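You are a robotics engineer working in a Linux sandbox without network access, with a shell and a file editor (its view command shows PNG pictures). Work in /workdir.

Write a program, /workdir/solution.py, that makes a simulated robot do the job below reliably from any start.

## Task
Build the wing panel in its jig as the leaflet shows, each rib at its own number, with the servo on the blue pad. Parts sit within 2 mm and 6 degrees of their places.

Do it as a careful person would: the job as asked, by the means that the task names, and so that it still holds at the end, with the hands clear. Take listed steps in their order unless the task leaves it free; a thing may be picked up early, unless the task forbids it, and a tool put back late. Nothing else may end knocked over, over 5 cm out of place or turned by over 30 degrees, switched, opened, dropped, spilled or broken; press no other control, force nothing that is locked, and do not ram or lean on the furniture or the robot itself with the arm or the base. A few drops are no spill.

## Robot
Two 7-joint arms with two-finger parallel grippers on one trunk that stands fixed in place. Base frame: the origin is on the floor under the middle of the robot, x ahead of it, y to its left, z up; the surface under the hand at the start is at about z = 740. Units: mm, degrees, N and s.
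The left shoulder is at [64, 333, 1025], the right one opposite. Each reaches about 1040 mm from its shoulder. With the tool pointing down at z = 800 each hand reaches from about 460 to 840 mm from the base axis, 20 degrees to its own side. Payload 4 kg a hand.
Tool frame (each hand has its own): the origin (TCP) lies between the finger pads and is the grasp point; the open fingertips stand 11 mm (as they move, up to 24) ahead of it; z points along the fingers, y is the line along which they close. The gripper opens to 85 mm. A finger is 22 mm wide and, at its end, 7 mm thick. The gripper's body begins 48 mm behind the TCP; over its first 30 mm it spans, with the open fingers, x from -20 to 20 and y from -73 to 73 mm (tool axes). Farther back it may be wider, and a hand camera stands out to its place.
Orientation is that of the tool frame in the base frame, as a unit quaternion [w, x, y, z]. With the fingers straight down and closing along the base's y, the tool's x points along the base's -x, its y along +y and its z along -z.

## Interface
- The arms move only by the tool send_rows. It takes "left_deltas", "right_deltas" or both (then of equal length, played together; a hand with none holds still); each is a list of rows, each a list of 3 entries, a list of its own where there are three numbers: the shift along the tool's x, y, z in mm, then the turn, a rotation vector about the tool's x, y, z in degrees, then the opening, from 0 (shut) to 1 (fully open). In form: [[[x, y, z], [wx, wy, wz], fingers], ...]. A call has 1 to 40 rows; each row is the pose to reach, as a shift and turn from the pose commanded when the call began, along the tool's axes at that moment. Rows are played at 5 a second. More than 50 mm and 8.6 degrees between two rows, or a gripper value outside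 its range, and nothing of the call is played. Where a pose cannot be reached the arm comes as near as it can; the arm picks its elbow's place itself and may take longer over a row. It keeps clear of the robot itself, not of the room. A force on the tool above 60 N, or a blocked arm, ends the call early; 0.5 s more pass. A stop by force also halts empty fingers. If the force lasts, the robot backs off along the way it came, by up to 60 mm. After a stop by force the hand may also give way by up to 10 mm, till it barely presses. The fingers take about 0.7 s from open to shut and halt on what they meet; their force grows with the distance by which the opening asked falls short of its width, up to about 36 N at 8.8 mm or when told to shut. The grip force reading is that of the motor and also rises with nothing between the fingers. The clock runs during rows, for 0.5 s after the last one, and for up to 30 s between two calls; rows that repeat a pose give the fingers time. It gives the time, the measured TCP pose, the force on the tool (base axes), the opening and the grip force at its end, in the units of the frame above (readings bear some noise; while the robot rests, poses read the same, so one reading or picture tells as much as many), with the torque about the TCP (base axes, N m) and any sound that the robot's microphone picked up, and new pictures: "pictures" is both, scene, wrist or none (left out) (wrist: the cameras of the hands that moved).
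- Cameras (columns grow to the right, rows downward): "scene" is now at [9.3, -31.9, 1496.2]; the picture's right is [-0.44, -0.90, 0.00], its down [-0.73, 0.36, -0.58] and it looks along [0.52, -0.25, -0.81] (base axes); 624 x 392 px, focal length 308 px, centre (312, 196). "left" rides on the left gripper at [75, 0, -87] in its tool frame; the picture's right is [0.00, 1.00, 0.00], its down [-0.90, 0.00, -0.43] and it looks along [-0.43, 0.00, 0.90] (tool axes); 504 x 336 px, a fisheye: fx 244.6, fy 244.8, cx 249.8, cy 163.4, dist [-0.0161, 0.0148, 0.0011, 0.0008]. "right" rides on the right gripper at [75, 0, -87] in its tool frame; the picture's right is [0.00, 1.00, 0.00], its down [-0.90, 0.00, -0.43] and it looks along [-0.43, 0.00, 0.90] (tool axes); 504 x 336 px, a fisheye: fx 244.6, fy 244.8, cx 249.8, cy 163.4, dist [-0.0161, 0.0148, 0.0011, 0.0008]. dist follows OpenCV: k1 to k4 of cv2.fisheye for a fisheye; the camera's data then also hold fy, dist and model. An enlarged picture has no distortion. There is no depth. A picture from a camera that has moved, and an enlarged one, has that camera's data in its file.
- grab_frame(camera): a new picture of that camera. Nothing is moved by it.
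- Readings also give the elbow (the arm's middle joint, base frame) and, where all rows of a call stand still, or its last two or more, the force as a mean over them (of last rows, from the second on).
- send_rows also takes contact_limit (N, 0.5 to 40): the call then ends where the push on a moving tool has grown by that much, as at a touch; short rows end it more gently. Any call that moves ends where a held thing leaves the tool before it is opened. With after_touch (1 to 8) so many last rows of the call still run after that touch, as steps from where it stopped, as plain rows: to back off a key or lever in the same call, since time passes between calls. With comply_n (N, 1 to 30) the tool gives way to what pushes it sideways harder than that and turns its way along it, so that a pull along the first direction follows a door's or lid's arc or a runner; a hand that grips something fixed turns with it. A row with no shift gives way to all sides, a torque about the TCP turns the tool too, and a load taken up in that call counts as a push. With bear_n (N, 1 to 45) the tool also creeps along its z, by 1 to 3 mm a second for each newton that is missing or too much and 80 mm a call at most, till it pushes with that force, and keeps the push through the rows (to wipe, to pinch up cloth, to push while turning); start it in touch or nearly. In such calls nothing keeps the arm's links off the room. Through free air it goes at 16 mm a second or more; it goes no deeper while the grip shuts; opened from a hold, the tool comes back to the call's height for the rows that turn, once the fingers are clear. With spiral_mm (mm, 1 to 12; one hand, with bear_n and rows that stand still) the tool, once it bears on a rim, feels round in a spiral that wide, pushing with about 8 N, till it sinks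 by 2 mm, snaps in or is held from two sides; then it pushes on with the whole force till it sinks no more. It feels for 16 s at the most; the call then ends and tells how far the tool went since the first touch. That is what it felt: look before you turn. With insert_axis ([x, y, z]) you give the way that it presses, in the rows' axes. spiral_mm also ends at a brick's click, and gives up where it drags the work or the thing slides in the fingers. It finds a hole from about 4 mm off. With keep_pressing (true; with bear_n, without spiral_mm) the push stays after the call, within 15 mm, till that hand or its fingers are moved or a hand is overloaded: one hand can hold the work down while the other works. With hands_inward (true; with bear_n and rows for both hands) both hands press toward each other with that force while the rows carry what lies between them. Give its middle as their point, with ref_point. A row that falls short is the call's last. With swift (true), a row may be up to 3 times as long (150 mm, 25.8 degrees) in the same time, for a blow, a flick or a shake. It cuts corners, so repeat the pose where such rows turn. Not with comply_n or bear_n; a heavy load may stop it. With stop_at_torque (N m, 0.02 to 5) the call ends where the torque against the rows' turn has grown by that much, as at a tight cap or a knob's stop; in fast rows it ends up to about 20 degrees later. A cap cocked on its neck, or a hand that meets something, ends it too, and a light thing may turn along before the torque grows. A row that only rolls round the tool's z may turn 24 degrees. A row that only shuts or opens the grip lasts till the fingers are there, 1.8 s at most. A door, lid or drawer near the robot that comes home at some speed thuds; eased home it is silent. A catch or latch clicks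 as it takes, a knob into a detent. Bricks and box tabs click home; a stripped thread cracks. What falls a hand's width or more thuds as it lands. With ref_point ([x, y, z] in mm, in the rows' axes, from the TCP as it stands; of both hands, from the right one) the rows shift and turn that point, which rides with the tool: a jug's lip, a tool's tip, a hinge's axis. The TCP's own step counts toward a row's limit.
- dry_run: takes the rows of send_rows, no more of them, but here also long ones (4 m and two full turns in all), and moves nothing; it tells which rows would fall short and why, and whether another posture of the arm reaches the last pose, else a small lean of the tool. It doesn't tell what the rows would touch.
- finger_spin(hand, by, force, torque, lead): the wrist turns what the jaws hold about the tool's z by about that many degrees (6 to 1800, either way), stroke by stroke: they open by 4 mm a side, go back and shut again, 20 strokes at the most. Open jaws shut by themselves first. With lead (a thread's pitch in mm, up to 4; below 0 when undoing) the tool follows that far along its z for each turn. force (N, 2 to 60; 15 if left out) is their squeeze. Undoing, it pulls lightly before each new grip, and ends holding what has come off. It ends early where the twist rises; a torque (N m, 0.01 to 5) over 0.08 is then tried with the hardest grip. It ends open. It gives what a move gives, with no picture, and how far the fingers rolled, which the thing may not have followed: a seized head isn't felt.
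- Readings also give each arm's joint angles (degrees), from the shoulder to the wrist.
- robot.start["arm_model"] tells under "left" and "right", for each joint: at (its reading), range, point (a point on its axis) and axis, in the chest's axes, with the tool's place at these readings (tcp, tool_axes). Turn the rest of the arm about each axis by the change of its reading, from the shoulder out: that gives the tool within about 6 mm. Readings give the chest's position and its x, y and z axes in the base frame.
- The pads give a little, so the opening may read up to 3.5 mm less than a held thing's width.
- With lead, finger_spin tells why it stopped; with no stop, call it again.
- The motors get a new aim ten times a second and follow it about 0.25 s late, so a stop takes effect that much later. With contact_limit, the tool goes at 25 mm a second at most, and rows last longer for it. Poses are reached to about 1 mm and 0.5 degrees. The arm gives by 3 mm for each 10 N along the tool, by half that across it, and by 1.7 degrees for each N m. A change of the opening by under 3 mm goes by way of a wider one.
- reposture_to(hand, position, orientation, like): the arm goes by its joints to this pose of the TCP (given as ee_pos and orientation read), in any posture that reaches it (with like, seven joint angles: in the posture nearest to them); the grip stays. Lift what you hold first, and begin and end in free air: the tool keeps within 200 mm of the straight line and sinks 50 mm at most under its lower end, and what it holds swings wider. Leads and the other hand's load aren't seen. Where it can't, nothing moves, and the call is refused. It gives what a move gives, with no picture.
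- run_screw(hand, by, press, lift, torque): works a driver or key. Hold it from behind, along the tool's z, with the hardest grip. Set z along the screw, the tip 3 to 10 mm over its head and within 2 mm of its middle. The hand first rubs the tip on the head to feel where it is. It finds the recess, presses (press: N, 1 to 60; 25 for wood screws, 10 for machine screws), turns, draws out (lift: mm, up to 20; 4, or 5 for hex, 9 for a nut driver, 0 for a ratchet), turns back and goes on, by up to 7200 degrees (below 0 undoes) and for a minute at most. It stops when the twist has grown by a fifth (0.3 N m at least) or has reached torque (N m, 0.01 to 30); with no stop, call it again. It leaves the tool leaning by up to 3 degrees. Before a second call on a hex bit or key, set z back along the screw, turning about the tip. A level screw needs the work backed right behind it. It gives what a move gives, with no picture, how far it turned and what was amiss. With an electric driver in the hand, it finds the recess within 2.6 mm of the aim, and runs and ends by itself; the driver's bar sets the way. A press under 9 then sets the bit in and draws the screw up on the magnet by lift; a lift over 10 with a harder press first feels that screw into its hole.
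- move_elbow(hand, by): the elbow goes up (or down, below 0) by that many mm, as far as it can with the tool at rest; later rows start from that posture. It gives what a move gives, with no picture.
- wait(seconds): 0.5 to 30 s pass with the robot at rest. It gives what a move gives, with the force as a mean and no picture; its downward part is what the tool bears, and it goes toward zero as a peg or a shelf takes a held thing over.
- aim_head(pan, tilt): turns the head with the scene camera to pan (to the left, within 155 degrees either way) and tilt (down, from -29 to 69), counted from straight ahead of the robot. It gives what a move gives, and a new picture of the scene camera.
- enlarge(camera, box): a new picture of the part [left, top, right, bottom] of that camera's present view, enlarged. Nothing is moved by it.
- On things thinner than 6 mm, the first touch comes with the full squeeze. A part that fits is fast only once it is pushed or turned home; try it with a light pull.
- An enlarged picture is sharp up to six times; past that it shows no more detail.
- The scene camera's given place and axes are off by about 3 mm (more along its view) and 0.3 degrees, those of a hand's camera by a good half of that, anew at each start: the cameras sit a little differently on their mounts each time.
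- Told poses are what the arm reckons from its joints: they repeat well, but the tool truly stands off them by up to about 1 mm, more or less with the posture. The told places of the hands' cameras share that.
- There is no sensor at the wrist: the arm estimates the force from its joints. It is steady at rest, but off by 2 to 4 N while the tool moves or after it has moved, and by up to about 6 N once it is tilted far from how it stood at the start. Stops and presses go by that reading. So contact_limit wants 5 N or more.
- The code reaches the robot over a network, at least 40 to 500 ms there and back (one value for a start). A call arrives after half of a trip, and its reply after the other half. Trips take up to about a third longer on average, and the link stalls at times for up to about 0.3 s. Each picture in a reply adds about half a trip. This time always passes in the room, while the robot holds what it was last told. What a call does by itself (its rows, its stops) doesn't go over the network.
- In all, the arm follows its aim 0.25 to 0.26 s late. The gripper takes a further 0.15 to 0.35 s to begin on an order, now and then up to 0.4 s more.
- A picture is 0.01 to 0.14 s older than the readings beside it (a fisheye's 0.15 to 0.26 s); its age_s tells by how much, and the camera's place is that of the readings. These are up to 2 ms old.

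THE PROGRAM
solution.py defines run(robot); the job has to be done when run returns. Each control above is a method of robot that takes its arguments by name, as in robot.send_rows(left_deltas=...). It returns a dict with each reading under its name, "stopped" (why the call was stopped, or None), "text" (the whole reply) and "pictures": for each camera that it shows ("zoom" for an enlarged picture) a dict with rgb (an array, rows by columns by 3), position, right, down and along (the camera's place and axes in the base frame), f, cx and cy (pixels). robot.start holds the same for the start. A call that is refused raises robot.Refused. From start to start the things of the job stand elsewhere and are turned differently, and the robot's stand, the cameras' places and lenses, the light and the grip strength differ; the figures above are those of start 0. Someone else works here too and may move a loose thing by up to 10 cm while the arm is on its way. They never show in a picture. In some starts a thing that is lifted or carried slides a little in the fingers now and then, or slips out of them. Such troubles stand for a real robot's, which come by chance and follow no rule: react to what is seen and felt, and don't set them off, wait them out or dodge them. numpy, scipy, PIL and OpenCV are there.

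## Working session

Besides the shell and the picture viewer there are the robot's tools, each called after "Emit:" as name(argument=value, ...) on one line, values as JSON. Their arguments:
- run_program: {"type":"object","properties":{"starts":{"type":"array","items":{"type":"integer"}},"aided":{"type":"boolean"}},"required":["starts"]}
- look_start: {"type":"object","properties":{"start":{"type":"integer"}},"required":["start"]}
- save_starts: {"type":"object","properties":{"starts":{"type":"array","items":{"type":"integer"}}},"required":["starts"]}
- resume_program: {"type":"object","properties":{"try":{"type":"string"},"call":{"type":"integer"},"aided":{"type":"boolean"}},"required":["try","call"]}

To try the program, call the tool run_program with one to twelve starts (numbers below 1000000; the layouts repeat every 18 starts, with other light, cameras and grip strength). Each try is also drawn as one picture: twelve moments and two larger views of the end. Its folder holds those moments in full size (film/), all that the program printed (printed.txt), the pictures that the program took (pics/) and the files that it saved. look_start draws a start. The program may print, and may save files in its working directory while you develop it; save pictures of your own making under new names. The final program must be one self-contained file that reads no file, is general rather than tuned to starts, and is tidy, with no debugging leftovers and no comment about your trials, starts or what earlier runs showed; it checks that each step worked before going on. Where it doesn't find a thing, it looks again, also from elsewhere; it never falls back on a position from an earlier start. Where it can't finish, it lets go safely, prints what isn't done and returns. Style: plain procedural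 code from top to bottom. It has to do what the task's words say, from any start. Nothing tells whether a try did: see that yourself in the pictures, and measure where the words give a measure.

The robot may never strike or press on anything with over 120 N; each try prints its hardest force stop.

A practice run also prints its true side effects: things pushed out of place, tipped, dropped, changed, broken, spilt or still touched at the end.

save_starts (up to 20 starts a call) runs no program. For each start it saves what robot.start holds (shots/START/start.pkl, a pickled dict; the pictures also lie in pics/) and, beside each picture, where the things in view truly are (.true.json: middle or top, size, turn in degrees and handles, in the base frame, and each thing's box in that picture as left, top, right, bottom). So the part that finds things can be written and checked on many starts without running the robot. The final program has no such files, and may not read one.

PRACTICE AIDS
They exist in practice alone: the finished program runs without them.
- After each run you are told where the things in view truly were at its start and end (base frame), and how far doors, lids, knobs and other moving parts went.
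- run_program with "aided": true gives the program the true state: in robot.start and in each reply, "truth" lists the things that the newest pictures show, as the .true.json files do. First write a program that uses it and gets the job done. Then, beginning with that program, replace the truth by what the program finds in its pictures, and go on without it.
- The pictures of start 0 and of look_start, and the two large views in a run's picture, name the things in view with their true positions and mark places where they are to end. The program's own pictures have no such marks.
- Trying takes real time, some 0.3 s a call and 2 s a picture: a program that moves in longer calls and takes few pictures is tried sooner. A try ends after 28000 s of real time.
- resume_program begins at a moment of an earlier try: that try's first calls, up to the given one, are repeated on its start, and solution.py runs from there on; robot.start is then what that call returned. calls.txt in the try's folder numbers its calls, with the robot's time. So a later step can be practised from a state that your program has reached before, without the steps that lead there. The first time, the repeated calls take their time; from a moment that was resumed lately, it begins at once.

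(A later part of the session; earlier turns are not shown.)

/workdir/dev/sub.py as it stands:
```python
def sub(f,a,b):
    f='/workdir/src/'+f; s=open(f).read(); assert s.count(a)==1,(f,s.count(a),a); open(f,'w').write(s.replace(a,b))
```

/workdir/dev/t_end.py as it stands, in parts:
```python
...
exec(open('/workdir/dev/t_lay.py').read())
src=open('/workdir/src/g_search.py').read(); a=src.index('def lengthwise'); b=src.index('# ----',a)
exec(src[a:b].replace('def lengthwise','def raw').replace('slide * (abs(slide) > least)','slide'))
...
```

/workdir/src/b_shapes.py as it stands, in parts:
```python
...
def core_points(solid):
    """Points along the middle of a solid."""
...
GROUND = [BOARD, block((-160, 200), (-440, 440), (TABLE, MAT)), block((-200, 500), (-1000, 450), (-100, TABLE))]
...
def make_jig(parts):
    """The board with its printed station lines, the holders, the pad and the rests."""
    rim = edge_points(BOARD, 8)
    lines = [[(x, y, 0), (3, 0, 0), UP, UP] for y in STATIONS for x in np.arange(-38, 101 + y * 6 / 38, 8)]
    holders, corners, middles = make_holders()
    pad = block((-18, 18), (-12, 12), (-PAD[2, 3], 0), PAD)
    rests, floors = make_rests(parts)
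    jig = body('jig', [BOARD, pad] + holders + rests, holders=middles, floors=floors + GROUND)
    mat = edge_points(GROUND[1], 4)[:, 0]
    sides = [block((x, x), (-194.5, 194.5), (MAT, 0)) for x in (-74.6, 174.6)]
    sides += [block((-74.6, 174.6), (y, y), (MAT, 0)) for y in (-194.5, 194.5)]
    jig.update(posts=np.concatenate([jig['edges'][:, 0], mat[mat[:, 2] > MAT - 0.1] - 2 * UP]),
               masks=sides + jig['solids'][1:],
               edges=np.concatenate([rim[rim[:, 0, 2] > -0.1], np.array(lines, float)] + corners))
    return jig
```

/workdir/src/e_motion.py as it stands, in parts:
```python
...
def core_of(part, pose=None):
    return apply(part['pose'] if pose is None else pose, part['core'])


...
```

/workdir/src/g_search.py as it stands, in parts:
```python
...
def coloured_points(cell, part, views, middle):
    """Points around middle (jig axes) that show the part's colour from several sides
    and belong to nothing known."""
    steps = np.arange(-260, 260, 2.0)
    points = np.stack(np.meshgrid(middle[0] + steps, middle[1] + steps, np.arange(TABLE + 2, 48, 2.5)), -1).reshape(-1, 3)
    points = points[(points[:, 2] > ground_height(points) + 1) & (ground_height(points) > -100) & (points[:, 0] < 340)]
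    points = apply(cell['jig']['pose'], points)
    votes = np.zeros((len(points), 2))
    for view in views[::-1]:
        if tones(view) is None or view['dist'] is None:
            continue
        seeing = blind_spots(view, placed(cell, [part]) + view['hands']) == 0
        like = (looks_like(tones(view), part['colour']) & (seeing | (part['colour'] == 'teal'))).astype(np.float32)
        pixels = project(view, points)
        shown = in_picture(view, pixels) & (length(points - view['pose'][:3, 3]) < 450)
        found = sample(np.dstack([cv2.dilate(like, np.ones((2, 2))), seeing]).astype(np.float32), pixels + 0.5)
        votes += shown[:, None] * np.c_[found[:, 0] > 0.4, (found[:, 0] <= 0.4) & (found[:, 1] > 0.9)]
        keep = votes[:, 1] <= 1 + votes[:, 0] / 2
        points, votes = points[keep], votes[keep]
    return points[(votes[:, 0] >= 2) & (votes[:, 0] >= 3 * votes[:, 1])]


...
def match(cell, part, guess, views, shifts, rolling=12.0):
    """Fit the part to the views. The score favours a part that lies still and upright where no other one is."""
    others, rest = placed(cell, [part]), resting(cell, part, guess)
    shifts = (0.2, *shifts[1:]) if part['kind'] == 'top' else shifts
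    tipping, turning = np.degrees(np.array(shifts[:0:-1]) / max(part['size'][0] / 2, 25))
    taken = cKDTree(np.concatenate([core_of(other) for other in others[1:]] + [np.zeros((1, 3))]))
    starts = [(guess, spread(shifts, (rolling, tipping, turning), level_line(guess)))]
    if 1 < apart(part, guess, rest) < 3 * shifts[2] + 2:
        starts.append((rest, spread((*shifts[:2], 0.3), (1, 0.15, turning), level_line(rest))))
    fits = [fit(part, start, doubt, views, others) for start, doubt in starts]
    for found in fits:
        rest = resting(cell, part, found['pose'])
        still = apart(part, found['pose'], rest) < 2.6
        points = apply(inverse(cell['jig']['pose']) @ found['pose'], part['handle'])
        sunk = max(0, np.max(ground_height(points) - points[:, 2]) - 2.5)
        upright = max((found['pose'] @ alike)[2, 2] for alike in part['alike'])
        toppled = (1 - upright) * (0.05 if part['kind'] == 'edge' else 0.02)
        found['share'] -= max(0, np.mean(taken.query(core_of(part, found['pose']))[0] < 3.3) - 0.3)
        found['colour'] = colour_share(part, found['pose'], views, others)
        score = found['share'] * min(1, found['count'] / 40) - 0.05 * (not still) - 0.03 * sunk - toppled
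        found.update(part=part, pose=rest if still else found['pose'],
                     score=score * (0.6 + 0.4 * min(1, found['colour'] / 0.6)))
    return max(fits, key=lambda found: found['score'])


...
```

```bash
cd /workdir && cat src/k_run.py dev/tail.py dev/off.py; cat dev/lg.sh dev/sub.py
```

```text
# ---------------------------------------------------------------- what is in the way

def lies_on(other, part):
    offsets = core_of(other)[:, None] - core_of(part)
    crossing = length(offsets[..., :2]) < 4
    return crossing.any() and offsets[crossing][:, 2].mean() > 1.5


def uppermost(cell, part):
    """The part itself if it can be lifted, or else the top one of those that lie on it."""
    for _ in cell['parts']:
        part = next((other for other in placed(cell, [part])[:0:-1] if lies_on(other, part)), part)
    return part


def intruder(cell, part):
    """A later part that lies across this one's place."""
    later = cell['parts'][[other is part for other in cell['parts']].index(True) + 1:]
    goal = cell['jig']['pose'] @ part['place']
    return next((other for other in later if other['pose'] is not None and gap_between(part, goal, other) < 4), None)


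def neighbour(cell, part):
    """The nearest part that could be in the way of the fingers."""
    gaps = [(gap_between(part, part['pose'], other) + 15 * seated(cell, other), other)
            for other in placed(cell, [part])[1:]]
    return min(gaps + [(40, None)], key=lambda pair: pair[0])[1]


def drag(cell, part):
    """Draw a part that lies flat into the open, with the shut fingertips pressed on it; whether it was tried."""
    pose, obstacles = part['pose'], obstacle_points(placed(cell, [part]))
    own, core = apply(pose, part['handle']), core_of(part)
    tall = cKDTree(obstacles[obstacles[:, 2] > own[:, 2].min() + 1, :2])
    middle = own[length(own - pose[:3, 3]) < 40]
    gaps = tall.query(own[:, :2])[0].min(), tall.query(middle[:, :2])[0].min()
    options = []
    for angle in range(0, 360, 30):
        for way in np.outer(np.arange(3, 70, 3), yaw(bearing(pose[:3, 0]) + angle)[:3, 0]):
            if tall.query((own + way)[:, :2])[0].min() < min(gaps[0] - 1, 3):
                break
            options.append((min(tall.query((middle + way)[:, :2])[0].min(), 18) - length(way) / 15, way))
    gain, way = max(options, key=lambda option: option[0], default=(0, None))
    if np.ptp(own[:, 2]) > 10 or gain < gaps[1] + 3:
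        return False
    tip = np.r_[core[:, :2].mean(0), middle[:, 2].max()]
    tools = [shift(tip + side * unit(way) + fingertip(0) * UP) @ pointing(bearing(pose[:3, 0]) + angle)
             for side in (0, 4) for angle in (0, 90, 180, 270)]
    rooms = [min(clearance(cell, shift(t * way) @ tool, 0, obstacles)[0] for t in (0, 0.5, 1))
             * reachable(cell, 'right', tool) for tool in tools]
    tool = tools[np.argmax(np.minimum(rooms, 3))]
    if max(rooms) < 0.5 or not travel(cell, raised(tool, 24), 0):
        return False
    creep(cell, 'right', raised(tool, -6), limit=6)
    follow(cell, 'right', waypoints(cell, 'right', shift(way) @ cell['right']['aim'], 3.5), bear_n=7)
    move(cell, 'right', raised(cell['right']['aim'], 40), step=15)
    part['pose'] = shift(way) @ pose
    return True


# ---------------------------------------------------------------- the job

TRIES = 10


def make_cell(robot):
    parts = make_parts()
    cell = dict(robot=robot, reply=robot.start, jig=make_jig(parts), parts=parts)
    for hand in ('left', 'right'):
        shoulder = np.add(robot.start['arm_model'][hand]['point'][1], robot.start['chest position'])
        cell[hand] = dict(aim=told_pose(robot.start, hand), opening=85.0, shoulder=shoulder, mount=np.eye(4))
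    return cell


def survey(cell):
    """See which parts are on their rests; the others count as lost."""
    jig, views = cell['jig']['pose'], []
    for x, y, slant in ((10, 320, (0, 0.4)), (10, 320, (0, -0.3)), (20, -320, (0, 0.3)), (20, -320, (0, -0.4))):
        views += look(cell, apply(jig, [x, y, 0]), slant, jig[:3, 0])
    for part in cell['parts']:
        part['last'] = part['pose'] = jig @ part['rack']
    for part in cell['parts']:
        if (part['kind'] == 'servo' or not confirm(cell, part, views, 1.0)
                or length(part['pose'][:3, 3] - part['last'][:3, 3]) > 3.5):
            part['pose'] = None


def inspect(cell):
    """Look the jig and the wing over; what has shifted is measured anew or counts as lost."""
    jig, before = cell['jig'], cell['jig']['pose']
    travel(cell, before @ camera_at([70, 0, 250], 0, 12), 85)
    found = fit(jig, before, spread((5, 5, 0.5), (0.1, 0.1, 1)), [snap(cell, 'right')], placed(cell)[1:])
    if found['share'] > 0.5:
        jig['pose'] = found['pose']
    else:
        find_jig(cell)
    moved = inverse(before) @ jig['pose']
    moved = shift(*moved[:2, 3], 0) @ yaw(bearing(moved[:3, 0]))
    jig['pose'] = before @ moved if length(moved[:2, 3]) + 4 * length(turn_of(moved)) > 3 else before
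    for part in placed(cell)[1:]:
        part['pose'] = jig['pose'] @ inverse(before) @ part['pose']
    look_round(cell, (30, 0))


def locate(cell, part):
    """Make sure that the part is still where it was, and measure it from two sides."""
    pose = part['pose']
    across = unit(np.cross(pose[:3, 0], UP))[:2]
    views = [view for side in (-0.35, 0.35) for view in look(cell, pose[:3, 3], side * across, pose[:3, 0], 190)]
    if not confirm(cell, part, views):
        forget(part)
        raise Setback('it has moved')


def fetch(cell, part):
    """Take the part, or else move what has to be moved before it; gives the one that is now held, if any."""
    first = uppermost(cell, intruder(cell, part) or part)
    for _ in range(2):
        if first is not part:
            locate(cell, first)
        grasp = plan_grasp(cell, first)
        if grasp is not None:
            pick(cell, first, grasp)
            return first
        if drag(cell, first):
            return None
        first = uppermost(cell, neighbour(cell, first) or first)
    forget(part)
    raise Setback('there is no room for the fingers')


def advance(cell, part):
    """Set the part in its place, or else do what has to come before that."""
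    park_left(cell)
    locate(cell, part)
    held = None if seated(cell, part) else fetch(cell, part)
    if held is part and min((part['grip'] @ alike)[2, 2] for alike in part['alike']) > -0.5:
        turn_over(cell, part)
    if held is not None and not (held is part and seat(cell, part)):
        park_left(cell)
        put_aside(cell, held, part)


def free_hands(cell):
    """Lay down whatever the hands still hold."""
    if holding(cell, 'left'):
        lay_down(cell, 'left')
    park_left(cell)
    for part in cell['parts']:
        if part['grip'] is not None:
            try:
                put_aside(cell, part)
            except Setback:
                part['grip'] = None
    if holding(cell, 'right'):
        lay_down(cell, 'right')


def build(cell):
    """Find what is lost and work on the first part that is not in its place, until a last
    look shows them all there or the tries are used up."""
    tries, searches, setbacks, troubled, inspected = Counter(), Counter(), 0, False, False
    while setbacks < 3 * TRIES:
        lost = next((part for part in cell['parts'] if part['pose'] is None and searches[part['name']] < TRIES), None)
        part = next((part for part in cell['parts'] if not seated(cell, part)), None)
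        try:
            if troubled or (part is None and not inspected):
                troubled, inspected = False, True
                free_hands(cell)
                inspect(cell)
            elif lost is not None:
                searches[lost['name']] += 1 if search(cell, lost) else TRIES / 2
            elif part is None or part['pose'] is None or tries[part['name']] == TRIES:
                return
            else:
                tries[part['name']] += 1
                inspected = False
                advance(cell, part)
        except (Setback, cell['robot'].Refused) as trouble:
            print(f"{part['name'] if part else 'last look'}: {trouble}")
            setbacks, troubled = setbacks + 1, True


def run(robot):
    cell = make_cell(robot)
    try:
        park_left(cell)
        if find_jig(cell) and calibrate(cell):
            survey(cell)
            build(cell)
            free_hands(cell)
            travel(cell, cell['jig']['pose'] @ shift(0, -150, 220) @ pointing(0), 85)
        else:
            print('The jig was not found.')
    except robot.Refused as refusal:
        print(refusal)
    missing = [part['name'] for part in cell['parts'] if not seated(cell, part)]
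    print('Not done, out of place: ' + ', '.join(missing) if missing else 'The wing panel is built.')
# ---- development logging
import pickle as _pk, time as _time
np.set_printoptions(precision=2, suppress=True, linewidth=200)
_S = dict(n=0, cell=None, f=None)
def log(*a):
    if _S['f'] is None: _S['f'] = open('log.txt', 'w')
    t = _S['cell']['reply']['time_s'] if _S['cell'] else 0
    _S['f'].write('%6.1f ' % t + ' '.join(str(x) for x in a) + '\n'); _S['f'].flush()
def _rel(cell, pose):
    j = cell['jig']['pose']
    p = pose if j is None else inverse(j) @ pose
    return p
def _diff(A, B):
    D = inverse(B) @ A; return np.r_[A[:3, 3] - B[:3, 3], B[:3, :3] @ turn_of(D)]
_play = play
def play(cell, hand, path, **options):
    _S['cell'] = cell
    s = _play(cell, hand, path, **options); r = cell['reply']
    p = _rel(cell, path[-1]); sw, hd = swing_and_heading(p)
    extra = [l[:160] for l in r['text'].split('\n') if 'sound' in l or 'short by' in l or 'heard' in l]
    log('   .', hand[0], len(path), np.round(p[:3, 3], 1), 'h%.0f s%.0f' % (hd, length(sw)), 'res', np.round(_diff(tool_pose(cell, hand), path[-1]), 1), 'F', r[hand + '_force'], 'gap', r[hand + '_finger_gap'], (s or '')[11:70], *extra)
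    return s
_hand_view = hand_view
def hand_view(cell, hand, picture):
    _S['cell'] = cell
    v = _hand_view(cell, hand, picture); _S['n'] += 1; v['id'] = _S['n']
    state = {k: x for k, x in cell['reply'].items() if k not in ('pictures', 'text', 'arm_model')}
    _pk.dump(dict(picture, state=state, hand=hand, fixed=v['pose'], jig=cell['jig']['pose'], poses={p['name']: p['pose'] for p in cell['parts']}), open('v%03d.pkl' % _S['n'], 'wb'))
    log('   view', _S['n'], hand, 'zoom' if v['dist'] is None else '')
    return v
def _J(cell, pose):
    if pose is None: return None
    p = inverse(cell['jig']['pose']) @ pose; l = level_line(p)
    return '%s y%.1f p%.1f r%.0f' % (np.round(p[:3, 3], 1), bearing(p[:3, 0]), np.degrees(np.arcsin(p[2, 0])), turn_of(inverse(l) @ p)[0])
def _err(cell, part, pose):
    return np.round(_diff(pose, nearest_goal(cell, part, pose)), 2)
def _wrap(name, after=None, before=None):
    f = globals()[name]
    def g(*a, **k):
        if before: before(*a, **k)
        try: r = f(*a, **k)
        except Setback as e:
            if not getattr(e, 'logged', 0): log('SETBACK in', name, e); e.logged = 1
            raise
        if after: after(r, *a, **k)
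        return r
    globals()[name] = g
_lastfit = {}; _lastmatch = {}
_wrap('fit', lambda r, *a, **k: _lastfit.update(r))
_wrap('match', lambda r, *a, **k: _lastmatch.update(r))
_wrap('anchor', lambda r, *a: log('   anchor %.2f %d' % (_lastfit['share'], _lastfit['count'])) if _lastfit['share'] < 0.6 else None)
_wrap('confirm', lambda r, cell, part, *a, **k: log('  confirm', part['name'], r, '%.2f/%.2f %d' % (_lastmatch['share'], _lastmatch['colour'], _lastmatch['count']), _J(cell, part['pose']), 'S' * int(seated(cell, part))))
_wrap('identify', lambda r, cell, parts, pose, *a: log('  identify', _J(cell, pose), '->', r['part']['name'], '%.2f %.2f/%.2f' % (r['score'], r['share'], r['colour']), _J(cell, r.get('pose'))))
_wrap('search', lambda r, cell, part, *a: log('SEARCHED', part['name'], r, _J(cell, part['pose'])), lambda cell, part, *a: log('SEARCH', part['name'], _J(cell, part['last'])))
_wrap('plan_grasp', lambda r, cell, part, *a, **k: log('  grasp', part['name'], r and ('cost %.1f open %.1f w %.1f' % (r['cost'], r['opening'], r['width']), bool(r['grounded']), np.round(apply(inverse(r['grip']), [0, 0, 24]), 1), 'h%.0f s%.0f' % (swing_and_heading(r['tool'])[1], length(swing_and_heading(r['tool'])[0])))))
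_wrap('measure_held', lambda r, cell, part, tool, grip, *a: log('  held', '%.2f %d' % (_lastfit['share'], _lastfit['count']), 'err', _err(cell, part, tool @ r), 'tip', np.round(apply(inverse(r), [0, 0, 24]), 1), 'chg %.1f' % apart(part, r, grip)))
_wrap('lower', lambda r, cell, part, *a: log(' LOWER', part['name'], r))
for _n in ('take', 'pick', 'haul', 'check_hold', 'fetch', 'locate'): _wrap(_n)
_wrap('put_aside', lambda r, cell, part, *a: log('PUTASIDE', part['name'], _J(cell, part['pose'])))
_wrap('turn_over', lambda r, cell, part: log('TURNED', part['name']), lambda cell, part: log('TURN', part['name']))
_wrap('lay_down', None, lambda cell, hand: log('LAYDOWN', hand))
_wrap('inspect', lambda r, cell: log('INSPECTED unseated', [p['name'] for p in cell['parts'] if not seated(cell, p)][:3], 'lost', [p['name'] for p in cell['parts'] if p['pose'] is None]), lambda cell: log('INSPECT'))
_wrap('seat', lambda r, cell, part: log(' SEAT', part['name'], r, part['pose'] is not None and _err(cell, part, part['pose']), seated(cell, part)))
_wrap('advance', None, lambda cell, part: log('=====', part['name']))
_wrap('find_jig', lambda r, cell: log('FINDJIG', r, cell['jig']['pose'] is not None and cell['jig']['pose'][:3, 3]))
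_wrap('calibrate', lambda r, cell: log('JIG', cell['jig']['pose'][:3, 3], turn_of(cell['jig']['pose']), 'mount', apply(cell['right']['mount'], CAMERA) - CAMERA))
_wrap('unwind', lambda r, cell: log('UNWOUND', cell['reply']['right_joint angles']), lambda cell: log('UNWIND', cell['reply']['right_joint angles']))
_wrap('drag', lambda r, cell, part: log('DRAG', part['name'], r, _J(cell, part['pose'])))
_wrap('lengthwise', lambda r, cell, part, pose, views: log('  ends %.2f' % (inverse(pose) @ r)[0, 3]) if r is not pose else None)
_wrap('inspect', lambda r, cell: log('  jig now', cell['jig']['pose'][:3, 3], turn_of(cell['jig']['pose'])))
import sys, glob, pickle, json, time
sys.path.insert(0,'/workdir/dev')
for f in sorted(glob.glob('/workdir/src/[a-z]_*.py')): exec(compile(open(f).read(), f, 'exec'))
from tools import hstack, vstack
np.set_printoptions(precision=2, suppress=True, linewidth=200)
def lv(f):
    p=pickle.load(open(f+'.pkl','rb')); v=make_view(p,p['state']); v['state']=p['state']; v['name']=f; return v
def draw(view, items, others=(), scale=2, crop=None):
    im=cv2.resize(view['image'][:,:,::-1].clip(0,255).astype(np.uint8),None,fx=scale,fy=scale,interpolation=cv2.INTER_CUBIC)
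    for thing,pose,col in items:
        e,o=visible_edges(view,thing,pose,[t for t in others if t is not thing])
        for (u,v),k in zip(project(view,e[:,0])*scale-.5,o):
            cv2.circle(im,(int(u*16),int(v*16)),16 if k else 10,col if k else (255,255,255),-1,cv2.LINE_AA,4)
    if crop is not None: im=im[int(crop[1]*scale):int(crop[3]*scale),int(crop[0]*scale):int(crop[2]*scale)]
    return im
def draw_hands(view,scale=2):
    im=cv2.resize(view['image'][:,:,::-1].clip(0,255).astype(np.uint8),None,fx=scale,fy=scale,interpolation=cv2.INTER_CUBIC)
    im=np.clip(im*1.6,0,255).astype(np.uint8)
    for h in view['hands']:
        for s in h['solids']:
            P=apply(h['pose'],edge_points(s,1.0)[:,0]); P=P[(P-view['pose'][:3,3])@view['pose'][:3,2]>5]
            for u,v in project(view,P)*scale:
                if 0<u<2000 and 0<v<2000: cv2.circle(im,(int(u),int(v)),1,(0,255,0),-1)
    return im
def ortho(view,T,ur,vr,res,axes=(0,2),w=0,grid=5,lab=10,gain=1.0):
    us=np.arange(ur[0],ur[1],1/res); vs=np.arange(vr[1],vr[0],-1/res)
    P=np.zeros((len(vs),len(us),3))+w; P[...,axes[0]]=us[None]; P[...,axes[1]]=vs[:,None]
    im=cv2.remap(view['image'],(project(view,apply(T,P))-.5).astype(np.float32),None,cv2.INTER_CUBIC)
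    out=np.clip(im[:,:,::-1]*gain,0,255).astype(np.uint8).copy()
    if grid:
        for u in np.arange(np.ceil(ur[0]/grid)*grid,ur[1],grid):
            for v in np.arange(np.ceil(vr[0]/grid)*grid,vr[1],grid):
                cv2.drawMarker(out,(int(round((u-ur[0])*res)),int(round((vr[1]-v)*res))),(255,255,0),cv2.MARKER_CROSS,3,1)
        for u in np.arange(np.ceil(ur[0]/lab)*lab,ur[1],lab): cv2.putText(out,'%d'%u,(int((u-ur[0])*res)-8,11),0,.4,(255,0,0),1)
        for v in np.arange(np.ceil(vr[0]/lab)*lab,vr[1],lab): cv2.putText(out,'%d'%v,(0,int((vr[1]-v)*res)+4),0,.4,(255,0,0),1)
    return out
def grid_save(ims,cols,f='/workdir/v/m.png'):
    cv2.imwrite(f,vstack([hstack(ims[i:i+cols]) for i in range(0,len(ims),cols)]))
def diff(A,B):
    D=inverse(B)@A; return np.r_[A[:3,3]-B[:3,3],B[:3,:3]@turn_of(D)]
def load_view(run,n):
    p=pickle.load(open('/workdir/runs/%s/v%03d.pkl'%(run,n),'rb')); v=make_view(p,p['state']); v['pose']=p['fixed']; v['state']=p['state']; v['jig']=p['jig']; v['poses']=p['poses']; v['hand']=p['hand']; v['id']=n; return v
def bgr(v,label=None):
    im=v['image'][:,:,::-1].clip(0,255).astype(np.uint8).copy()
    cv2.putText(im,str(label if label is not None else v.get('id','')),(3,14),0,.5,(0,255,255),1); return im
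def off_cell(jig=None,poses=None):
    parts=make_parts(); cell=dict(jig=make_jig(parts),parts=parts); cell['jig']['pose']=jig
    for h,sg in(('left',1),('right',-1)): cell[h]=dict(shoulder=np.array([62,334*sg,1025.]),mount=np.eye(4),opening=85.)
    for p in cell['parts']: p['pose']=(poses or {}).get(p['name'])
    return cell
def P(cell,name): return [p for p in cell['parts'] if p['name']==name][0]
#!/bin/bash
# lg.sh RUN from to [all]
if [ -z "$4" ]; then awk -v a=$2 -v b=$3 '$1>=a && $1<=b' /workdir/runs/$1/log.txt | grep -v -E '^ *[0-9.]+ +(\.|view|anchor) ' | sed -e 's/  */ /g' -e 's/np\.//' | cut -c1-150
else awk -v a=$2 -v b=$3 '$1>=a && $1<=b' /workdir/runs/$1/log.txt | sed -e 's/  */ /g' -e 's/np\.//' -e 's/(right hand): the force on the tool changed by as mu/TOUCH/' | cut -c1-170; fi
def sub(f,a,b):
    f='/workdir/src/'+f; s=open(f).read(); assert s.count(a)==1,(f,s.count(a),a); open(f,'w').write(s.replace(a,b))
```

```bash
cd /workdir && python3 - <<'E'
import sys; sys.path.insert(0,'dev')
from sub import sub
sub('b_shapes.py',"holders=middles, floors=floors + GROUND)","holders=middles, floors=floors + GROUND,\n               core=core_points(pad))")
sub('g_search.py',"taken = cKDTree(np.concatenate([core_of(other) for other in others[1:]] + [np.zeros((1, 3))]))","taken = cKDTree(np.concatenate([core_of(other) for other in others]))")
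sub('g_search.py',"    return points[(votes[:, 0] >= 2) & (votes[:, 0] >= 3 * votes[:, 1])]","    off_pad = cKDTree(core_of(cell['jig'])).query(points)[0] > 6\n    return points[off_pad & (votes[:, 0] >= 2) & (votes[:, 0] >= 3 * votes[:, 1])]")
E
cat dev/t_lay.py | head -40; ls runs | tail -40; timeout 560 python3 dev/t_servo.py 016_start44 016_start50 015_start22 016_start47 016_start46
```

```text
exec(open('/workdir/dev/off.py').read())
NAMES={'leading edge strip':'leading edge','dark comb spar':'dark comb','red comb spar':'red comb','trailing edge strip':'trailing edge','carbon spar':'carbon spar'}
def truth_cell(start):
    things={}
    for cam in ('scene','left','right'):
        for t in json.load(open('/workdir/shots/%d/pics/000_%s.true.json'%(start,cam)))['things']:
            things[(t['name'],tuple(t['centre']))]=t
    things=list(things.values())
    r1=[t for t in things if t['name']=='wing rib' and abs(t['size'][1]-170)<1][0]
    J=shift(r1['centre'][0]-102,r1['centre'][1]-305,767)
    cell=off_cell(J)
    for p in cell['parts']: p['pose']=J@p['rack']
    st=sorted([t for t in things if 'stringer' in t['name']],key=lambda t:-t['centre'][1])
    out=[]
    for t in things:
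        n=NAMES.get(t['name']) or ('servo' if 'servo' in t['name'] else None)
        if 'stringer' in t['name']: n='front stringer' if t is st[0] else 'rear stringer'
        if not n: continue
        p=P(cell,n); pose=shift(t['centre'])@yaw(t['yaw']+(180 if n in('leading edge','trailing edge') else 0)+(90 if n=='servo' else 0))
        if length(pose[:3,3]-p['pose'][:3,3])>4:
            p['pose']=resting(cell,p,pose); out.append((p,t))
    return cell,out
def Js(cell,pose):
    p=inverse(cell['jig']['pose'])@pose
    return '%s y%.1f p%.1f r%.0f'%(np.round(p[:3,3],1),bearing(p[:3,0]),np.degrees(np.arcsin(p[2,0])),roll_of(p))
if __name__=='__main__':
  for start in map(int,sys.argv[1:]):
    cell,out=truth_cell(start); print('== start',start,cell['jig']['pose'][:2,3])
    for p,t in out: print('   ',p['name'],Js(cell,p['pose']),'true z',t['centre'][2]-767,'tilt',t['tilt'])
    for p in cell['parts']:
        t0=time.time()
        first=uppermost(cell,intruder(cell,p) or p)
        g=plan_grasp(cell,first)
        if first is not p: print('    FIRST',first['name'],'for',p['name'])
        if g is None: print('   NONE',p['name'],'%.0fs'%(time.time()-t0))
        elif g['cost']>2 or any(p is q for q,_ in out): print('   ',p['name'],'cost %.1f open %.1f at %.0f'%(g['cost'],g['opening'],held_at(g['grip'])),g['grounded'],'h%.0f s%.0f'%(swing_and_heading(g['tool'])[1],length(swing_and_heading(g['tool'])[0])),'%.0fs'%(time.time()-t0))
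        p['pose']=cell['jig']['pose']@p['place']
011_start1
011_start12
011_start15
011_start4
011_start7
011_start8
012_start4
013_start3
014_start0
014_start1
014_start10
014_start12
014_start13
014_start17
014_start2
014_start4
014_start6
014_start7
015_start14
015_start19
015_start22
015_start25
015_start26
015_start28
015_start29
015_start3
015_start30
015_start32
015_start35
015_start6
016_start14
016_start37
016_start40
016_start43
016_start44
016_start46
016_start47
016_start48
016_start50
016_start53
016_start44 True [-121.4 148.6 -12. ] y159.1 p0.0 r-0 | rough [-121.5  148.9  -12. ] y-20.7 p0.0 r0 -> [-121.6  149.   -12. ] y158.9 p0.0 r-0 0.81 0.81/0.97 44s
016_start44 True [-122.2 209.5 -12. ] y157.8 p0.0 r0 | rough [-122.3  209.7  -12. ] y-22.0 p-0.0 r0 -> [-122.3  210.   -12. ] y157.6 p0.0 r-0 0.78 0.78/0.97 44s
016_start50 True [-132.4 74. -6.3] y-22.6 p-2.4 r10 | rough [-132.1   74.5   -6.3] y-22.6 p-3.0 r9 -> [-132.5   74.1   -6.5] y157.4 p4.0 r-10 0.68 0.73/0.92 44s
015_start22 True [-109.6 96.6 -6.8] y179.9 p19.2 r0 | rough [-109.8   97.1   -7.3] y-0.2 p-11.3 r-0 -> [-109.9   97.    -6.4] y0.1 p-21.0 r-0 0.66 0.71/0.94 45s
016_start47 True [-129.1 99.7 -4. ] y-179.9 p0.3 r0 | rough [-129.2  100.    -3.9] y0.0 p0.7 r0 -> [-129.5   99.3   -3.9] y-0.2 p0.1 r-0 0.63 0.68/0.98 42s
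016_start47 True [28.8 19.8 19.6] y88.9 p4.4 r-3 | rough [-26.5  17.9  29.6] y85.7 p18.2 r-31 -> [-23.8  19.   25.6] y98.4 p34.0 r-39 0.64 0.69/0.71 35s
016_start47 True [29. 19.3 19.3] y89.6 p2.6 r-1 | rough [-27.   25.8   6. ] y87.4 p0.0 r0 -> [-27.2  25.8   6. ] y86.5 p0.0 r0 0.71 0.71/0.91 39s
016_start46 True [-161.4 146.5 -11.6] y90.5 p-0.1 r-22 | rough [-161.1  146.4  -11.5] y91.5 p-0.1 r-22 -> [-161.4  146.2  -12.8] y91.2 p0.4 r-30 0.57 0.62/0.91 55s
```

```bash
cd /workdir && grep -n "SETBACK" runs/016_start43/log.txt; dev/lg.sh 016_start43 1250 1500 | head -120
```

```text
655: 773.3 SETBACK in check_hold it slipped out of the fingers
920:1112.1 SETBACK in check_hold it slipped out of the fingers
1250:1372.6 SETBACK in seat it does not go in
1260.8 ends -0.03
1260.8 held 0.89 172 err [-1.78 0.12 21.03 0.22 -0.21 -0.01] tip [18.9 -0.5 -4. ] chg 1.4
1263.6 ends -0.61
1263.6 held 0.88 168 err [-0.71 -0.58 8.64 0.23 -0.42 -0.05] tip [19.5 -0.3 -4.1] chg 0.7
1265.9 ends 0.32
1265.9 held 0.88 169 err [-0.38 0.47 8.78 -0.15 -0.4 0.02] tip [19.2 -0.4 -4. ] chg 0.6
1268.7 ends 0.42
1268.7 held 0.87 153 err [-0.68 0.57 -0.18 0.22 0. 0.05] tip [18.8 -0.4 -4.4] chg 0.8
1268.7 LOWER front stringer True
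1273.0 ends -0.34
1273.0 confirm front stringer True 0.89/0.61 275 [-22. 0.2 26. ] y90.1 p0.1 r-2 S
1273.0 SEAT front stringer True [ 0.82 0.19 -0.03 0.08 -1.56 0.13] True
1273.0 ===== rear stringer
1288.2 ends 0.00
1288.2 confirm rear stringer True 0.82/1.00 348 [ 20.1 -422.2 -4. ] y0.0 p0.0 r0 
1288.2 grasp rear stringer ('cost 0.9 open 16.0 w 4.0', False, array([19. , 0. , -3.1]), 'h-0 s0')
1312.6 ends 0.41
1312.6 held 0.92 227 err [ 0.67 0.16 18.33 -0.35 -0.1 -0.1 ] tip [18.6 -0.4 -3.7] chg 1.5
1315.4 ends 0.65
1315.4 held 0.90 205 err [ 0.49 0.76 8.2 0.07 -0.45 -0.11] tip [17.9 -0.6 -4.3] chg 0.9
1317.6 ends -0.55
1317.6 held 0.92 210 err [ 0.01 -0.38 8.25 -0.27 -0.01 -0.18] tip [18.4 -0.4 -4.2] chg 0.7
1319.9 ends 0.24
1319.9 held 0.91 207 err [ 0. -0.24 8.25 -0.23 -0.18 -0.16] tip [18.2 -0.4 -4.1] chg 0.3
1323.5 ends -0.44
1323.5 held 0.89 186 err [ 0.3 -0.21 1.46 -0.12 -0. -0.11] tip [18.6 -0.4 -4.2] chg 0.5
1323.5 LOWER rear stringer False
1327.2 ends 0.37
1327.2 held 0.91 208 err [ 0.42 0.18 8.29 -0.15 -0.11 -0.2 ] tip [18.2 -0.7 -3.9] chg 0.7
1329.5 ends -0.27
1329.5 held 0.91 211 err [ 0.21 -0.28 8.56 0.18 -0.34 0.19] tip [18.5 -0.7 -4.2] chg 0.9
1331.7 ends -0.14
1331.7 held 0.91 211 err [ 0.12 -0.26 8.56 0.13 -0.39 0.11] tip [18.6 -0.7 -4.1] chg 0.4
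1335.3 ends -0.37
1335.3 held 0.89 183 err [ 0.22 -0.18 1.65 -0.54 -0.12 0.13] tip [19. -0.6 -4.1] chg 2.1
1335.3 LOWER rear stringer False
1339.0 ends 0.82
1339.0 held 0.90 209 err [ 0.14 1.44 7.86 0.01 -0.01 0.17] tip [18.2 -0.6 -4.2] chg 0.8
1341.2 ends 0.20
1341.2 held 0.92 212 err [ 0.59 0.33 7.87 0.05 -0.1 0.21] tip [18. -0.6 -4.3] chg 0.4
1344.5 ends -1.99
1344.5 held 0.90 206 err [ 0.88 -1.55 4.12 -0.26 -0.18 0.03] tip [19.9 -0.6 -4.3] chg 2.1
1344.5 LOWER rear stringer False
1348.2 ends 1.34
1348.2 held 0.90 224 err [-0.81 0.83 8.55 0.18 0.2 0.13] tip [18.6 -0.6 -4.3] chg 1.4
1350.4 ends 0.32
1350.4 held 0.92 227 err [-1.07 -0.25 8.32 0.12 0.24 -0.33] tip [18.2 -0.5 -4.1] chg 0.5
1353.7 ends 0.27
1353.7 held 0.89 201 err [-0.27 -0.94 4.05 -0.43 0.12 -0.18] tip [18. -0.7 -4.5] chg 1.8
1353.7 LOWER rear stringer False
1357.3 ends -0.39
1357.3 held 0.93 217 err [ 0.11 -0.1 8.43 -0.09 0.01 0.19] tip [18.4 -0.7 -4. ] chg 0.7
1359.6 ends -0.10
1359.6 held 0.92 218 err [ 0.06 -0.17 8.5 -0.13 0.07 0.15] tip [18.4 -0.7 -4. ] chg 0.2
1362.9 ends -0.39
1362.9 held 0.90 207 err [ 1.18 -0.45 4.12 -0.23 -0.27 0.14] tip [18.8 -0.6 -4.2] chg 0.7
1362.9 LOWER rear stringer False
1366.5 ends 0.52
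1366.5 held 0.91 215 err [-0.86 0.65 8.49 0.01 0.1 0.18] tip [18.3 -0.6 -4. ] chg 0.6
1370.2 ends 0.29
1370.2 held 0.91 193 err [-0.37 1.15 1.92 -0.04 0.1 0.14] tip [18. -0.7 -4.4] chg 0.7
1370.2 LOWER rear stringer False
1372.6 SETBACK in seat it does not go in
1389.7 PUTASIDE rear stringer [ 20. -328. -4.] y0.0 p-0.0 r0
1389.7 INSPECT
1409.1 confirm dark comb True 0.72/0.66 236 [-0.1 0.2 16.5] y-90.0 p-0.0 r1 S
1409.1 confirm red comb True 0.82/0.96 570 [51.9 0. 14.9] y-90.0 p0.0 r0 S
1409.1 confirm leading edge True 0.73/0.92 541 [-46.2 0.4 14.9] y90.0 p-0.0 r3 S
1409.1 confirm trailing edge True 0.62/0.99 614 [114.2 0.2 12.8] y81.1 p0.0 r-1 S
1409.1 confirm rib 1 True 0.86/0.96 281 [ 42.7 151.3 20.6] y-0.2 p0.0 r1 S
1409.1 confirm rib 2 True 0.85/0.95 356 [ 39.8 113.4 20.8] y0.2 p-0.1 r1 S
1409.1 confirm rib 3 True 0.77/0.97 348 [36.6 75.9 20.5] y-0.2 p0.2 r1 S
1409.1 confirm rib 4 True 0.76/0.89 304 [33.6 37.8 20.1] y-0.3 p0.2 r0 S
1409.1 confirm rib 5 True 0.79/0.90 306 [30.5 0. 20. ] y-0.3 p0.3 r-0 S
1409.1 confirm rib 6 True 0.76/0.97 314 [ 27.9 -38. 20.3] y-0.0 p0.2 r0 S
1409.1 confirm rib 7 True 0.78/0.98 301 [ 25. -76.2 20.1] y0.1 p0.2 r-1 S
1409.1 confirm rib 8 True 0.82/0.97 284 [ 22.1 -114. 20.7] y0.0 p0.2 r-0 S
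1409.1 confirm rib 9 True 0.81/0.92 216 [ 19.1 -151.8 20.6] y-0.2 p0.2 r-0 S
1409.1 confirm servo True 0.87/0.98 143 [26.7 18.9 18.9] y89.7 p-0.1 r1 S
1409.1 ends -0.00
1409.1 confirm carbon spar True 0.77/0.71 635 [-0.2 -1.1 29.2] y90.1 p0.1 r4 S
1409.1 ends 0.00
1409.1 confirm front stringer True 0.85/0.98 608 [-23. 0.3 26.6] y90.1 p0.1 r-0 S
1409.1 INSPECTED unseated ['rear stringer'] lost []
1409.1 jig now [ 570.3 -329.88 767.42] [-0.01 -0.06 -0.15]
1409.1 ===== rear stringer
1422.0 ends -0.00
1422.0 confirm rear stringer True 0.78/1.00 348 [ 20. -328.9 -4. ] y0.0 p-0.0 r0 
1422.0 grasp rear stringer ('cost 0.8 open 16.0 w 4.0', False, array([19. , -0. , -3.1]), 'h-0 s0')
1445.9 ends 1.30
1445.9 held 0.89 242 err [-0.71 -1.71 17.86 0.04 -0.29 0.48] tip [17.6 0.6 -2.7] chg 2.2
1448.4 ends 0.62
1448.4 held 0.89 235 err [ 0.59 -1.15 8.57 -0.36 -0.3 -0.47] tip [17. 0.3 -2.5] chg 2.0
1450.6 ends -0.34
1450.6 held 0.87 234 err [ 0.34 0.06 8.37 0.04 -0.26 -0.09] tip [17.3 0.2 -2.2] chg 0.5
1454.2 ends 1.85
1454.2 held 0.89 183 err [ 1.05 -2.23 -0.57 -0.5 -0.46 -0.31] tip [15.5 0. -2.3] chg 2.3
1454.2 LOWER rear stringer True
1459.0 ends -0.69
1459.0 confirm rear stringer True 0.86/0.63 282 [24.8 -1.5 27.8] y-90.0 p0.2 r2 
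1459.0 SEAT rear stringer True [ 0.8 -1.55 -0.23 -0.18 -1.53 -0.04] False
1459.0 ===== rear stringer
1471.5 ends 0.00
1471.5 confirm rear stringer True 0.73/0.91 343 [24.5 -1.5 28.9] y-89.9 p-0.0 r4 
1471.5 grasp rear stringer ('cost 2.0 open 8.8 w 4.0', False, array([19. , 0. , -3.2]), 'h-90 s0')
1490.2 ends -0.43
1490.2 held 0.88 244 err [-0.1 0.34 16.77 -0.11 0.02 -0.3 ] tip [19.5 0.4 -2.6] chg 1.7
1492.7 ends -0.95
1492.7 held 0.88 234 err [ 0.29 1.3 8.73 -0.14 -0.1 -0.34] tip [20.5 0.2 -2.6] chg 1.0
1495.0 ends 0.48
1495.0 held 0.89 238 err [ 0.09 -0.13 8.74 -0.27 0.08 -0.21] tip [20. 0.1 -2.2] chg 1.3
1497.2 ends 0.43
1497.2 held 0.88 237 err [ 0.31 -0.54 8.46 -0.44 0.01 -0.37] tip [19.6 -0.1 -2. ] chg 1.1
```

```bash
cd /workdir && dev/lg.sh 016_start43 1288 1345 all | grep -v "ends" | head -80; dev/lg.sh 016_start43 1497 1600
```

```text
1288.2 . r 3 [ 19.9 -348. 56.7] h-90 s40 res [-0.3 -0.1 -0.2 -0. -0.1 0.2] F [-1.8, -2.4, 1.2] gap 85.0 
1288.2 view 342 right 
1288.2 anchor 0.00 0
1288.2 confirm rear stringer True 0.82/1.00 348 [ 20.1 -422.2 -4. ] y0.0 p0.0 r0 
1288.2 grasp rear stringer ('cost 0.9 open 16.0 w 4.0', False, array([19. , 0. , -3.1]), 'h-0 s0')
1290.0 . r 3 [ 19.8 -348.1 94.9] h-90 s40 res [ 0.1 -0.1 0.5 -0. 0.1 0. ] F [-1.1, -2.2, 0.5] gap 85.0 
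1294.5 . r 19 [ 39.1 -422.2 94.9] h0 s0 res [-0. -0.3 -0.7 0.1 0.2 0.1] F [-1.4, -1.0, 0.6] gap 15.8 
1295.7 . r 3 [ 39.1 -422.2 61.9] h0 s0 res [ 0.3 -0.1 -0.1 0.1 0.2 0. ] F [-1.9, -0.7, 0.1] gap 15.8 
1295.7 view 343 right 
1297.5 . r 4 [ 39.1 -422. 40.9] h0 s0 res [0.1 0.4 0.3 0.1 0.2 0. ] F [-1.4, -0.7, 0.0] gap 15.8 
1300.7 . r 13 [ 39.1 -422. 16.9] h0 s0 res [-0.5 -0.2 -0.2 -0. -0.3 0. ] F [-2.2, -0.9, 1.9] gap 15.8 
1302.6 . r 4 [ 38.9 -422.1 16.9] h0 s0 res [-0.3 -0.1 -0.2 -0. -0.1 0.1] F [-1.8, -0.6, 1.7] gap 4.0 
1304.7 . r 7 [ 38.9 -422.1 67.2] h0 s0 res [ 0.3 1. -0.1 -0. -0.2 0.1] F [-1.5, -0.9, -0.2] gap 4.0 
1308.5 . r 16 [24. 19. 66.7] h90 s0 res [ 1.3 0.1 -0.1 -0.1 0.1 -0. ] F [-0.8, -0.6, 0.3] gap 4.0 
1312.6 . l 17 [-150. 251.6 96.6] h-90 s50 res [-0.3 0.1 -0.4 -0. 0.1 0.1] F [0.0, 4.4, -1.1] gap 85.3 
1312.6 view 344 left 
1312.6 view 345 right 
1312.6 view 346 left zoom
1312.6 view 347 left zoom
1312.6 held 0.92 227 err [ 0.67 0.16 18.33 -0.35 -0.1 -0.1 ] tip [18.6 -0.4 -3.7] chg 1.5
1315.4 . r 4 [24.6 18.5 56.8] h90 s0 res [ 0.7 0.1 -0.9 0.1 -0.2 -0.1] F [-0.3, -0.7, -0.3] gap 4.0 
1315.4 view 348 right 
1315.4 view 349 left zoom
1315.4 view 350 left zoom
1315.4 held 0.90 205 err [ 0.49 0.76 8.2 0.07 -0.45 -0.11] tip [17.9 -0.6 -4.3] chg 0.9
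1317.6 . r 3 [24.8 17.8 56.2] h90 s1 res [-0. 0.2 -0.3 -0.3 0.2 -0.1] F [-0.3, -0.3, -0.3] gap 4.0 
1317.6 view 351 right 
1317.6 view 352 left zoom
1317.6 view 353 left zoom
1317.6 held 0.92 210 err [ 0.01 -0.38 8.25 -0.27 -0.01 -0.18] tip [18.4 -0.4 -4.2] chg 0.7
1319.9 . r 3 [24.8 18.3 56.3] h90 s1 res [ 0.1 -0.4 -0.2 -0.3 -0. -0.2] F [-0.3, -0.3, -0.2] gap 4.0 
1319.9 view 354 right 
1319.9 view 355 left zoom
1319.9 view 356 left zoom
1319.9 held 0.91 207 err [ 0. -0.24 8.25 -0.23 -0.18 -0.16] tip [18.2 -0.4 -4.1] chg 0.3
1323.5 . r 10 [24.8 18.1 41.9] h90 s1 res [ 0.4 0.2 7.4 -0.1 0.1 -0.2] F [-1.3, -0.5, 0.3] gap 4.0 row 10 TOUCH
1323.5 view 357 right 
1323.5 view 358 left zoom
1323.5 view 359 left zoom
1323.5 held 0.89 186 err [ 0.3 -0.21 1.46 -0.12 -0. -0.11] tip [18.6 -0.4 -4.2] chg 0.5
1323.5 LOWER rear stringer False
1326.0 . r 4 [25.3 18.8 54.7] h90 s1 res [ 0.2 -0.5 -0.5 -0. -0.1 0.1] F [0.1, -1.1, -1.8] gap 4.0 
1327.2 . r 3 [24.9 18.5 56.3] h90 s1 res [ 0.7 -0.2 0. -0.1 -0. -0.1] F [-0.4, -0.1, -1.1] gap 4.0 
1327.2 view 360 right 
1327.2 view 361 left zoom
1327.2 view 362 left zoom
1327.2 held 0.91 208 err [ 0.42 0.18 8.29 -0.15 -0.11 -0.2 ] tip [18.2 -0.7 -3.9] chg 0.7
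1329.5 . r 3 [25.2 18.1 56.6] h90 s1 res [ 0. -0.2 -0.2 0.3 -0.3 0.3] F [-0.3, -0.5, 0.2] gap 4.0 
1329.5 view 363 right 
1329.5 view 364 left zoom
1329.5 view 365 left zoom
1329.5 held 0.91 211 err [ 0.21 -0.28 8.56 0.18 -0.34 0.19] tip [18.5 -0.7 -4.2] chg 0.9
1331.7 . r 3 [25.2 18.3 56.3] h90 s1 res [ 0. -0.2 0.1 0.2 -0.3 0.2] F [-0.2, -0.2, 0.1] gap 4.0 
1331.7 view 366 right 
1331.7 view 367 left zoom
1331.7 view 368 left zoom
1331.7 held 0.91 211 err [ 0.12 -0.26 8.56 0.13 -0.39 0.11] tip [18.6 -0.7 -4.1] chg 0.4
1335.3 . r 10 [25.2 18.3 41.9] h90 s1 res [ 0.1 0.2 7.5 0. 0. -0.1] F [-0.3, -1.1, 1.3] gap 4.0 row 10 TOUCH
1335.3 view 369 right 
1335.3 view 370 left zoom
1335.3 view 371 left zoom
1335.3 held 0.89 183 err [ 0.22 -0.18 1.65 -0.54 -0.12 0.13] tip [19. -0.6 -4.1] chg 2.1
1335.3 LOWER rear stringer False
1337.7 . r 4 [25.2 18.7 54.9] h90 s2 res [-0.2 -0.5 -0.3 -0. 0.1 0.2] F [-0.9, -1.0, 0.4] gap 4.0 
1339.0 . r 3 [25.5 18.9 56.4] h90 s2 res [-0.2 0.2 -0.7 0. 0.1 0.1] F [-1.0, -0.9, 0.1] gap 4.0 
1339.0 view 372 right 
1339.0 view 373 left zoom
1339.0 view 374 left zoom
1339.0 held 0.90 209 err [ 0.14 1.44 7.86 0.01 -0.01 0.17] tip [18.2 -0.6 -4.2] chg 0.8
1341.2 . r 3 [25.6 18.1 56.3] h90 s2 res [ 0.2 -0.3 -0.7 0. -0. 0.2] F [-0.9, -0.6, -0.5] gap 4.0 
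1341.2 view 375 right 
1341.2 view 376 left zoom
1341.2 view 377 left zoom
1341.2 held 0.92 212 err [ 0.59 0.33 7.87 0.05 -0.1 0.21] tip [18. -0.6 -4.3] chg 0.4
1344.5 . r 10 [25.7 17.9 41.7] h90 s2 res [ 0.4 0. 10.1 -0.1 -0.1 0.2] F [-1.5, -1.2, 0.8] gap 4.0 row 8 TOUCHc
1344.5 view 378 right 
1344.5 view 379 left zoom
1344.5 view 380 left zoom
1344.5 held 0.90 206 err [ 0.88 -1.55 4.12 -0.26 -0.18 0.03] tip [19.9 -0.6 -4.3] chg 2.1
1344.5 LOWER rear stringer False
1497.2 ends 0.43
1497.2 held 0.88 237 err [ 0.31 -0.54 8.46 -0.44 0.01 -0.37] tip [19.6 -0.1 -2. ] chg 1.1
1500.9 ends 0.37
1500.9 held 0.89 190 err [ 0.42 -0.38 -0.39 -0.16 -0.26 0.19] tip [19.2 0. -2.5] chg 0.8
1500.9 LOWER rear stringer True
1505.6 ends 0.66
1505.6 confirm rear stringer True 0.89/0.65 277 [24.3 -0.9 27.6] y-90.0 p0.2 r2 S
1505.6 SEAT rear stringer True [ 0.31 -0.93 -0.41 -0.22 -1.71 0.04] True
1510.6 INSPECT
1529.7 confirm dark comb True 0.71/0.64 241 [ 0.1 0.1 16.5] y-89.9 p-0.1 r1 S
1529.7 confirm red comb True 0.83/0.98 575 [52.1 -0.1 14.8] y-89.9 p-0.0 r-0 S
1529.7 confirm leading edge True 0.71/0.91 539 [-46.2 0.4 14.8] y90.0 p0.0 r3 S
1529.7 confirm trailing edge True 0.63/0.98 613 [114.2 0.2 12.8] y81.1 p0.1 r-1 S
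1529.7 confirm rib 1 True 0.85/0.93 267 [ 42.8 151.5 20.6] y-0.0 p0.2 r1 S
1529.7 confirm rib 2 True 0.84/0.90 342 [ 39.8 113.5 20.9] y0.1 p-0.0 r1 S
1529.7 confirm rib 3 True 0.79/0.96 331 [36.9 76.1 20.5] y-0.0 p-0.0 r2 S
1529.7 confirm rib 4 True 0.78/0.87 300 [33.9 37.8 20.4] y-0.1 p0.1 r-1 S
1529.7 confirm rib 5 True 0.79/0.87 295 [30.9 0.1 20.2] y-0.2 p0.1 r-1 S
1529.7 confirm rib 6 True 0.76/0.95 295 [ 28.1 -37.8 20.3] y0.1 p0.3 r1 S
1529.7 confirm rib 7 True 0.74/0.96 293 [ 25.3 -76. 20.3] y0.2 p0.2 r-1 S
1529.7 confirm rib 8 True 0.81/0.95 268 [ 22.3 -113.7 20.7] y0.1 p0.3 r-0 S
1529.7 confirm rib 9 True 0.78/0.89 198 [ 19.2 -152.1 20.2] y-0.0 p0.3 r-1 S
1529.7 confirm servo True 0.87/0.89 127 [26.6 18.9 18.9] y90.0 p-0.2 r-0 S
1529.7 ends -0.00
1529.7 confirm carbon spar True 0.75/0.62 620 [ 0.2 -1.1 29.1] y90.2 p-0.0 r3 S
1529.7 ends 0.00
1529.7 confirm front stringer True 0.84/1.00 607 [-22.7 0.3 26.5] y90.2 p0.0 r-0 S
1529.7 ends 0.00
1529.7 confirm rear stringer True 0.82/0.98 638 [23.8 -0.9 28.7] y-89.8 p-0.0 r2 S
1529.7 INSPECTED unseated [] lost []
1529.7 jig now [ 570.3 -329.88 767.42] [-0.01 -0.06 -0.15]
```

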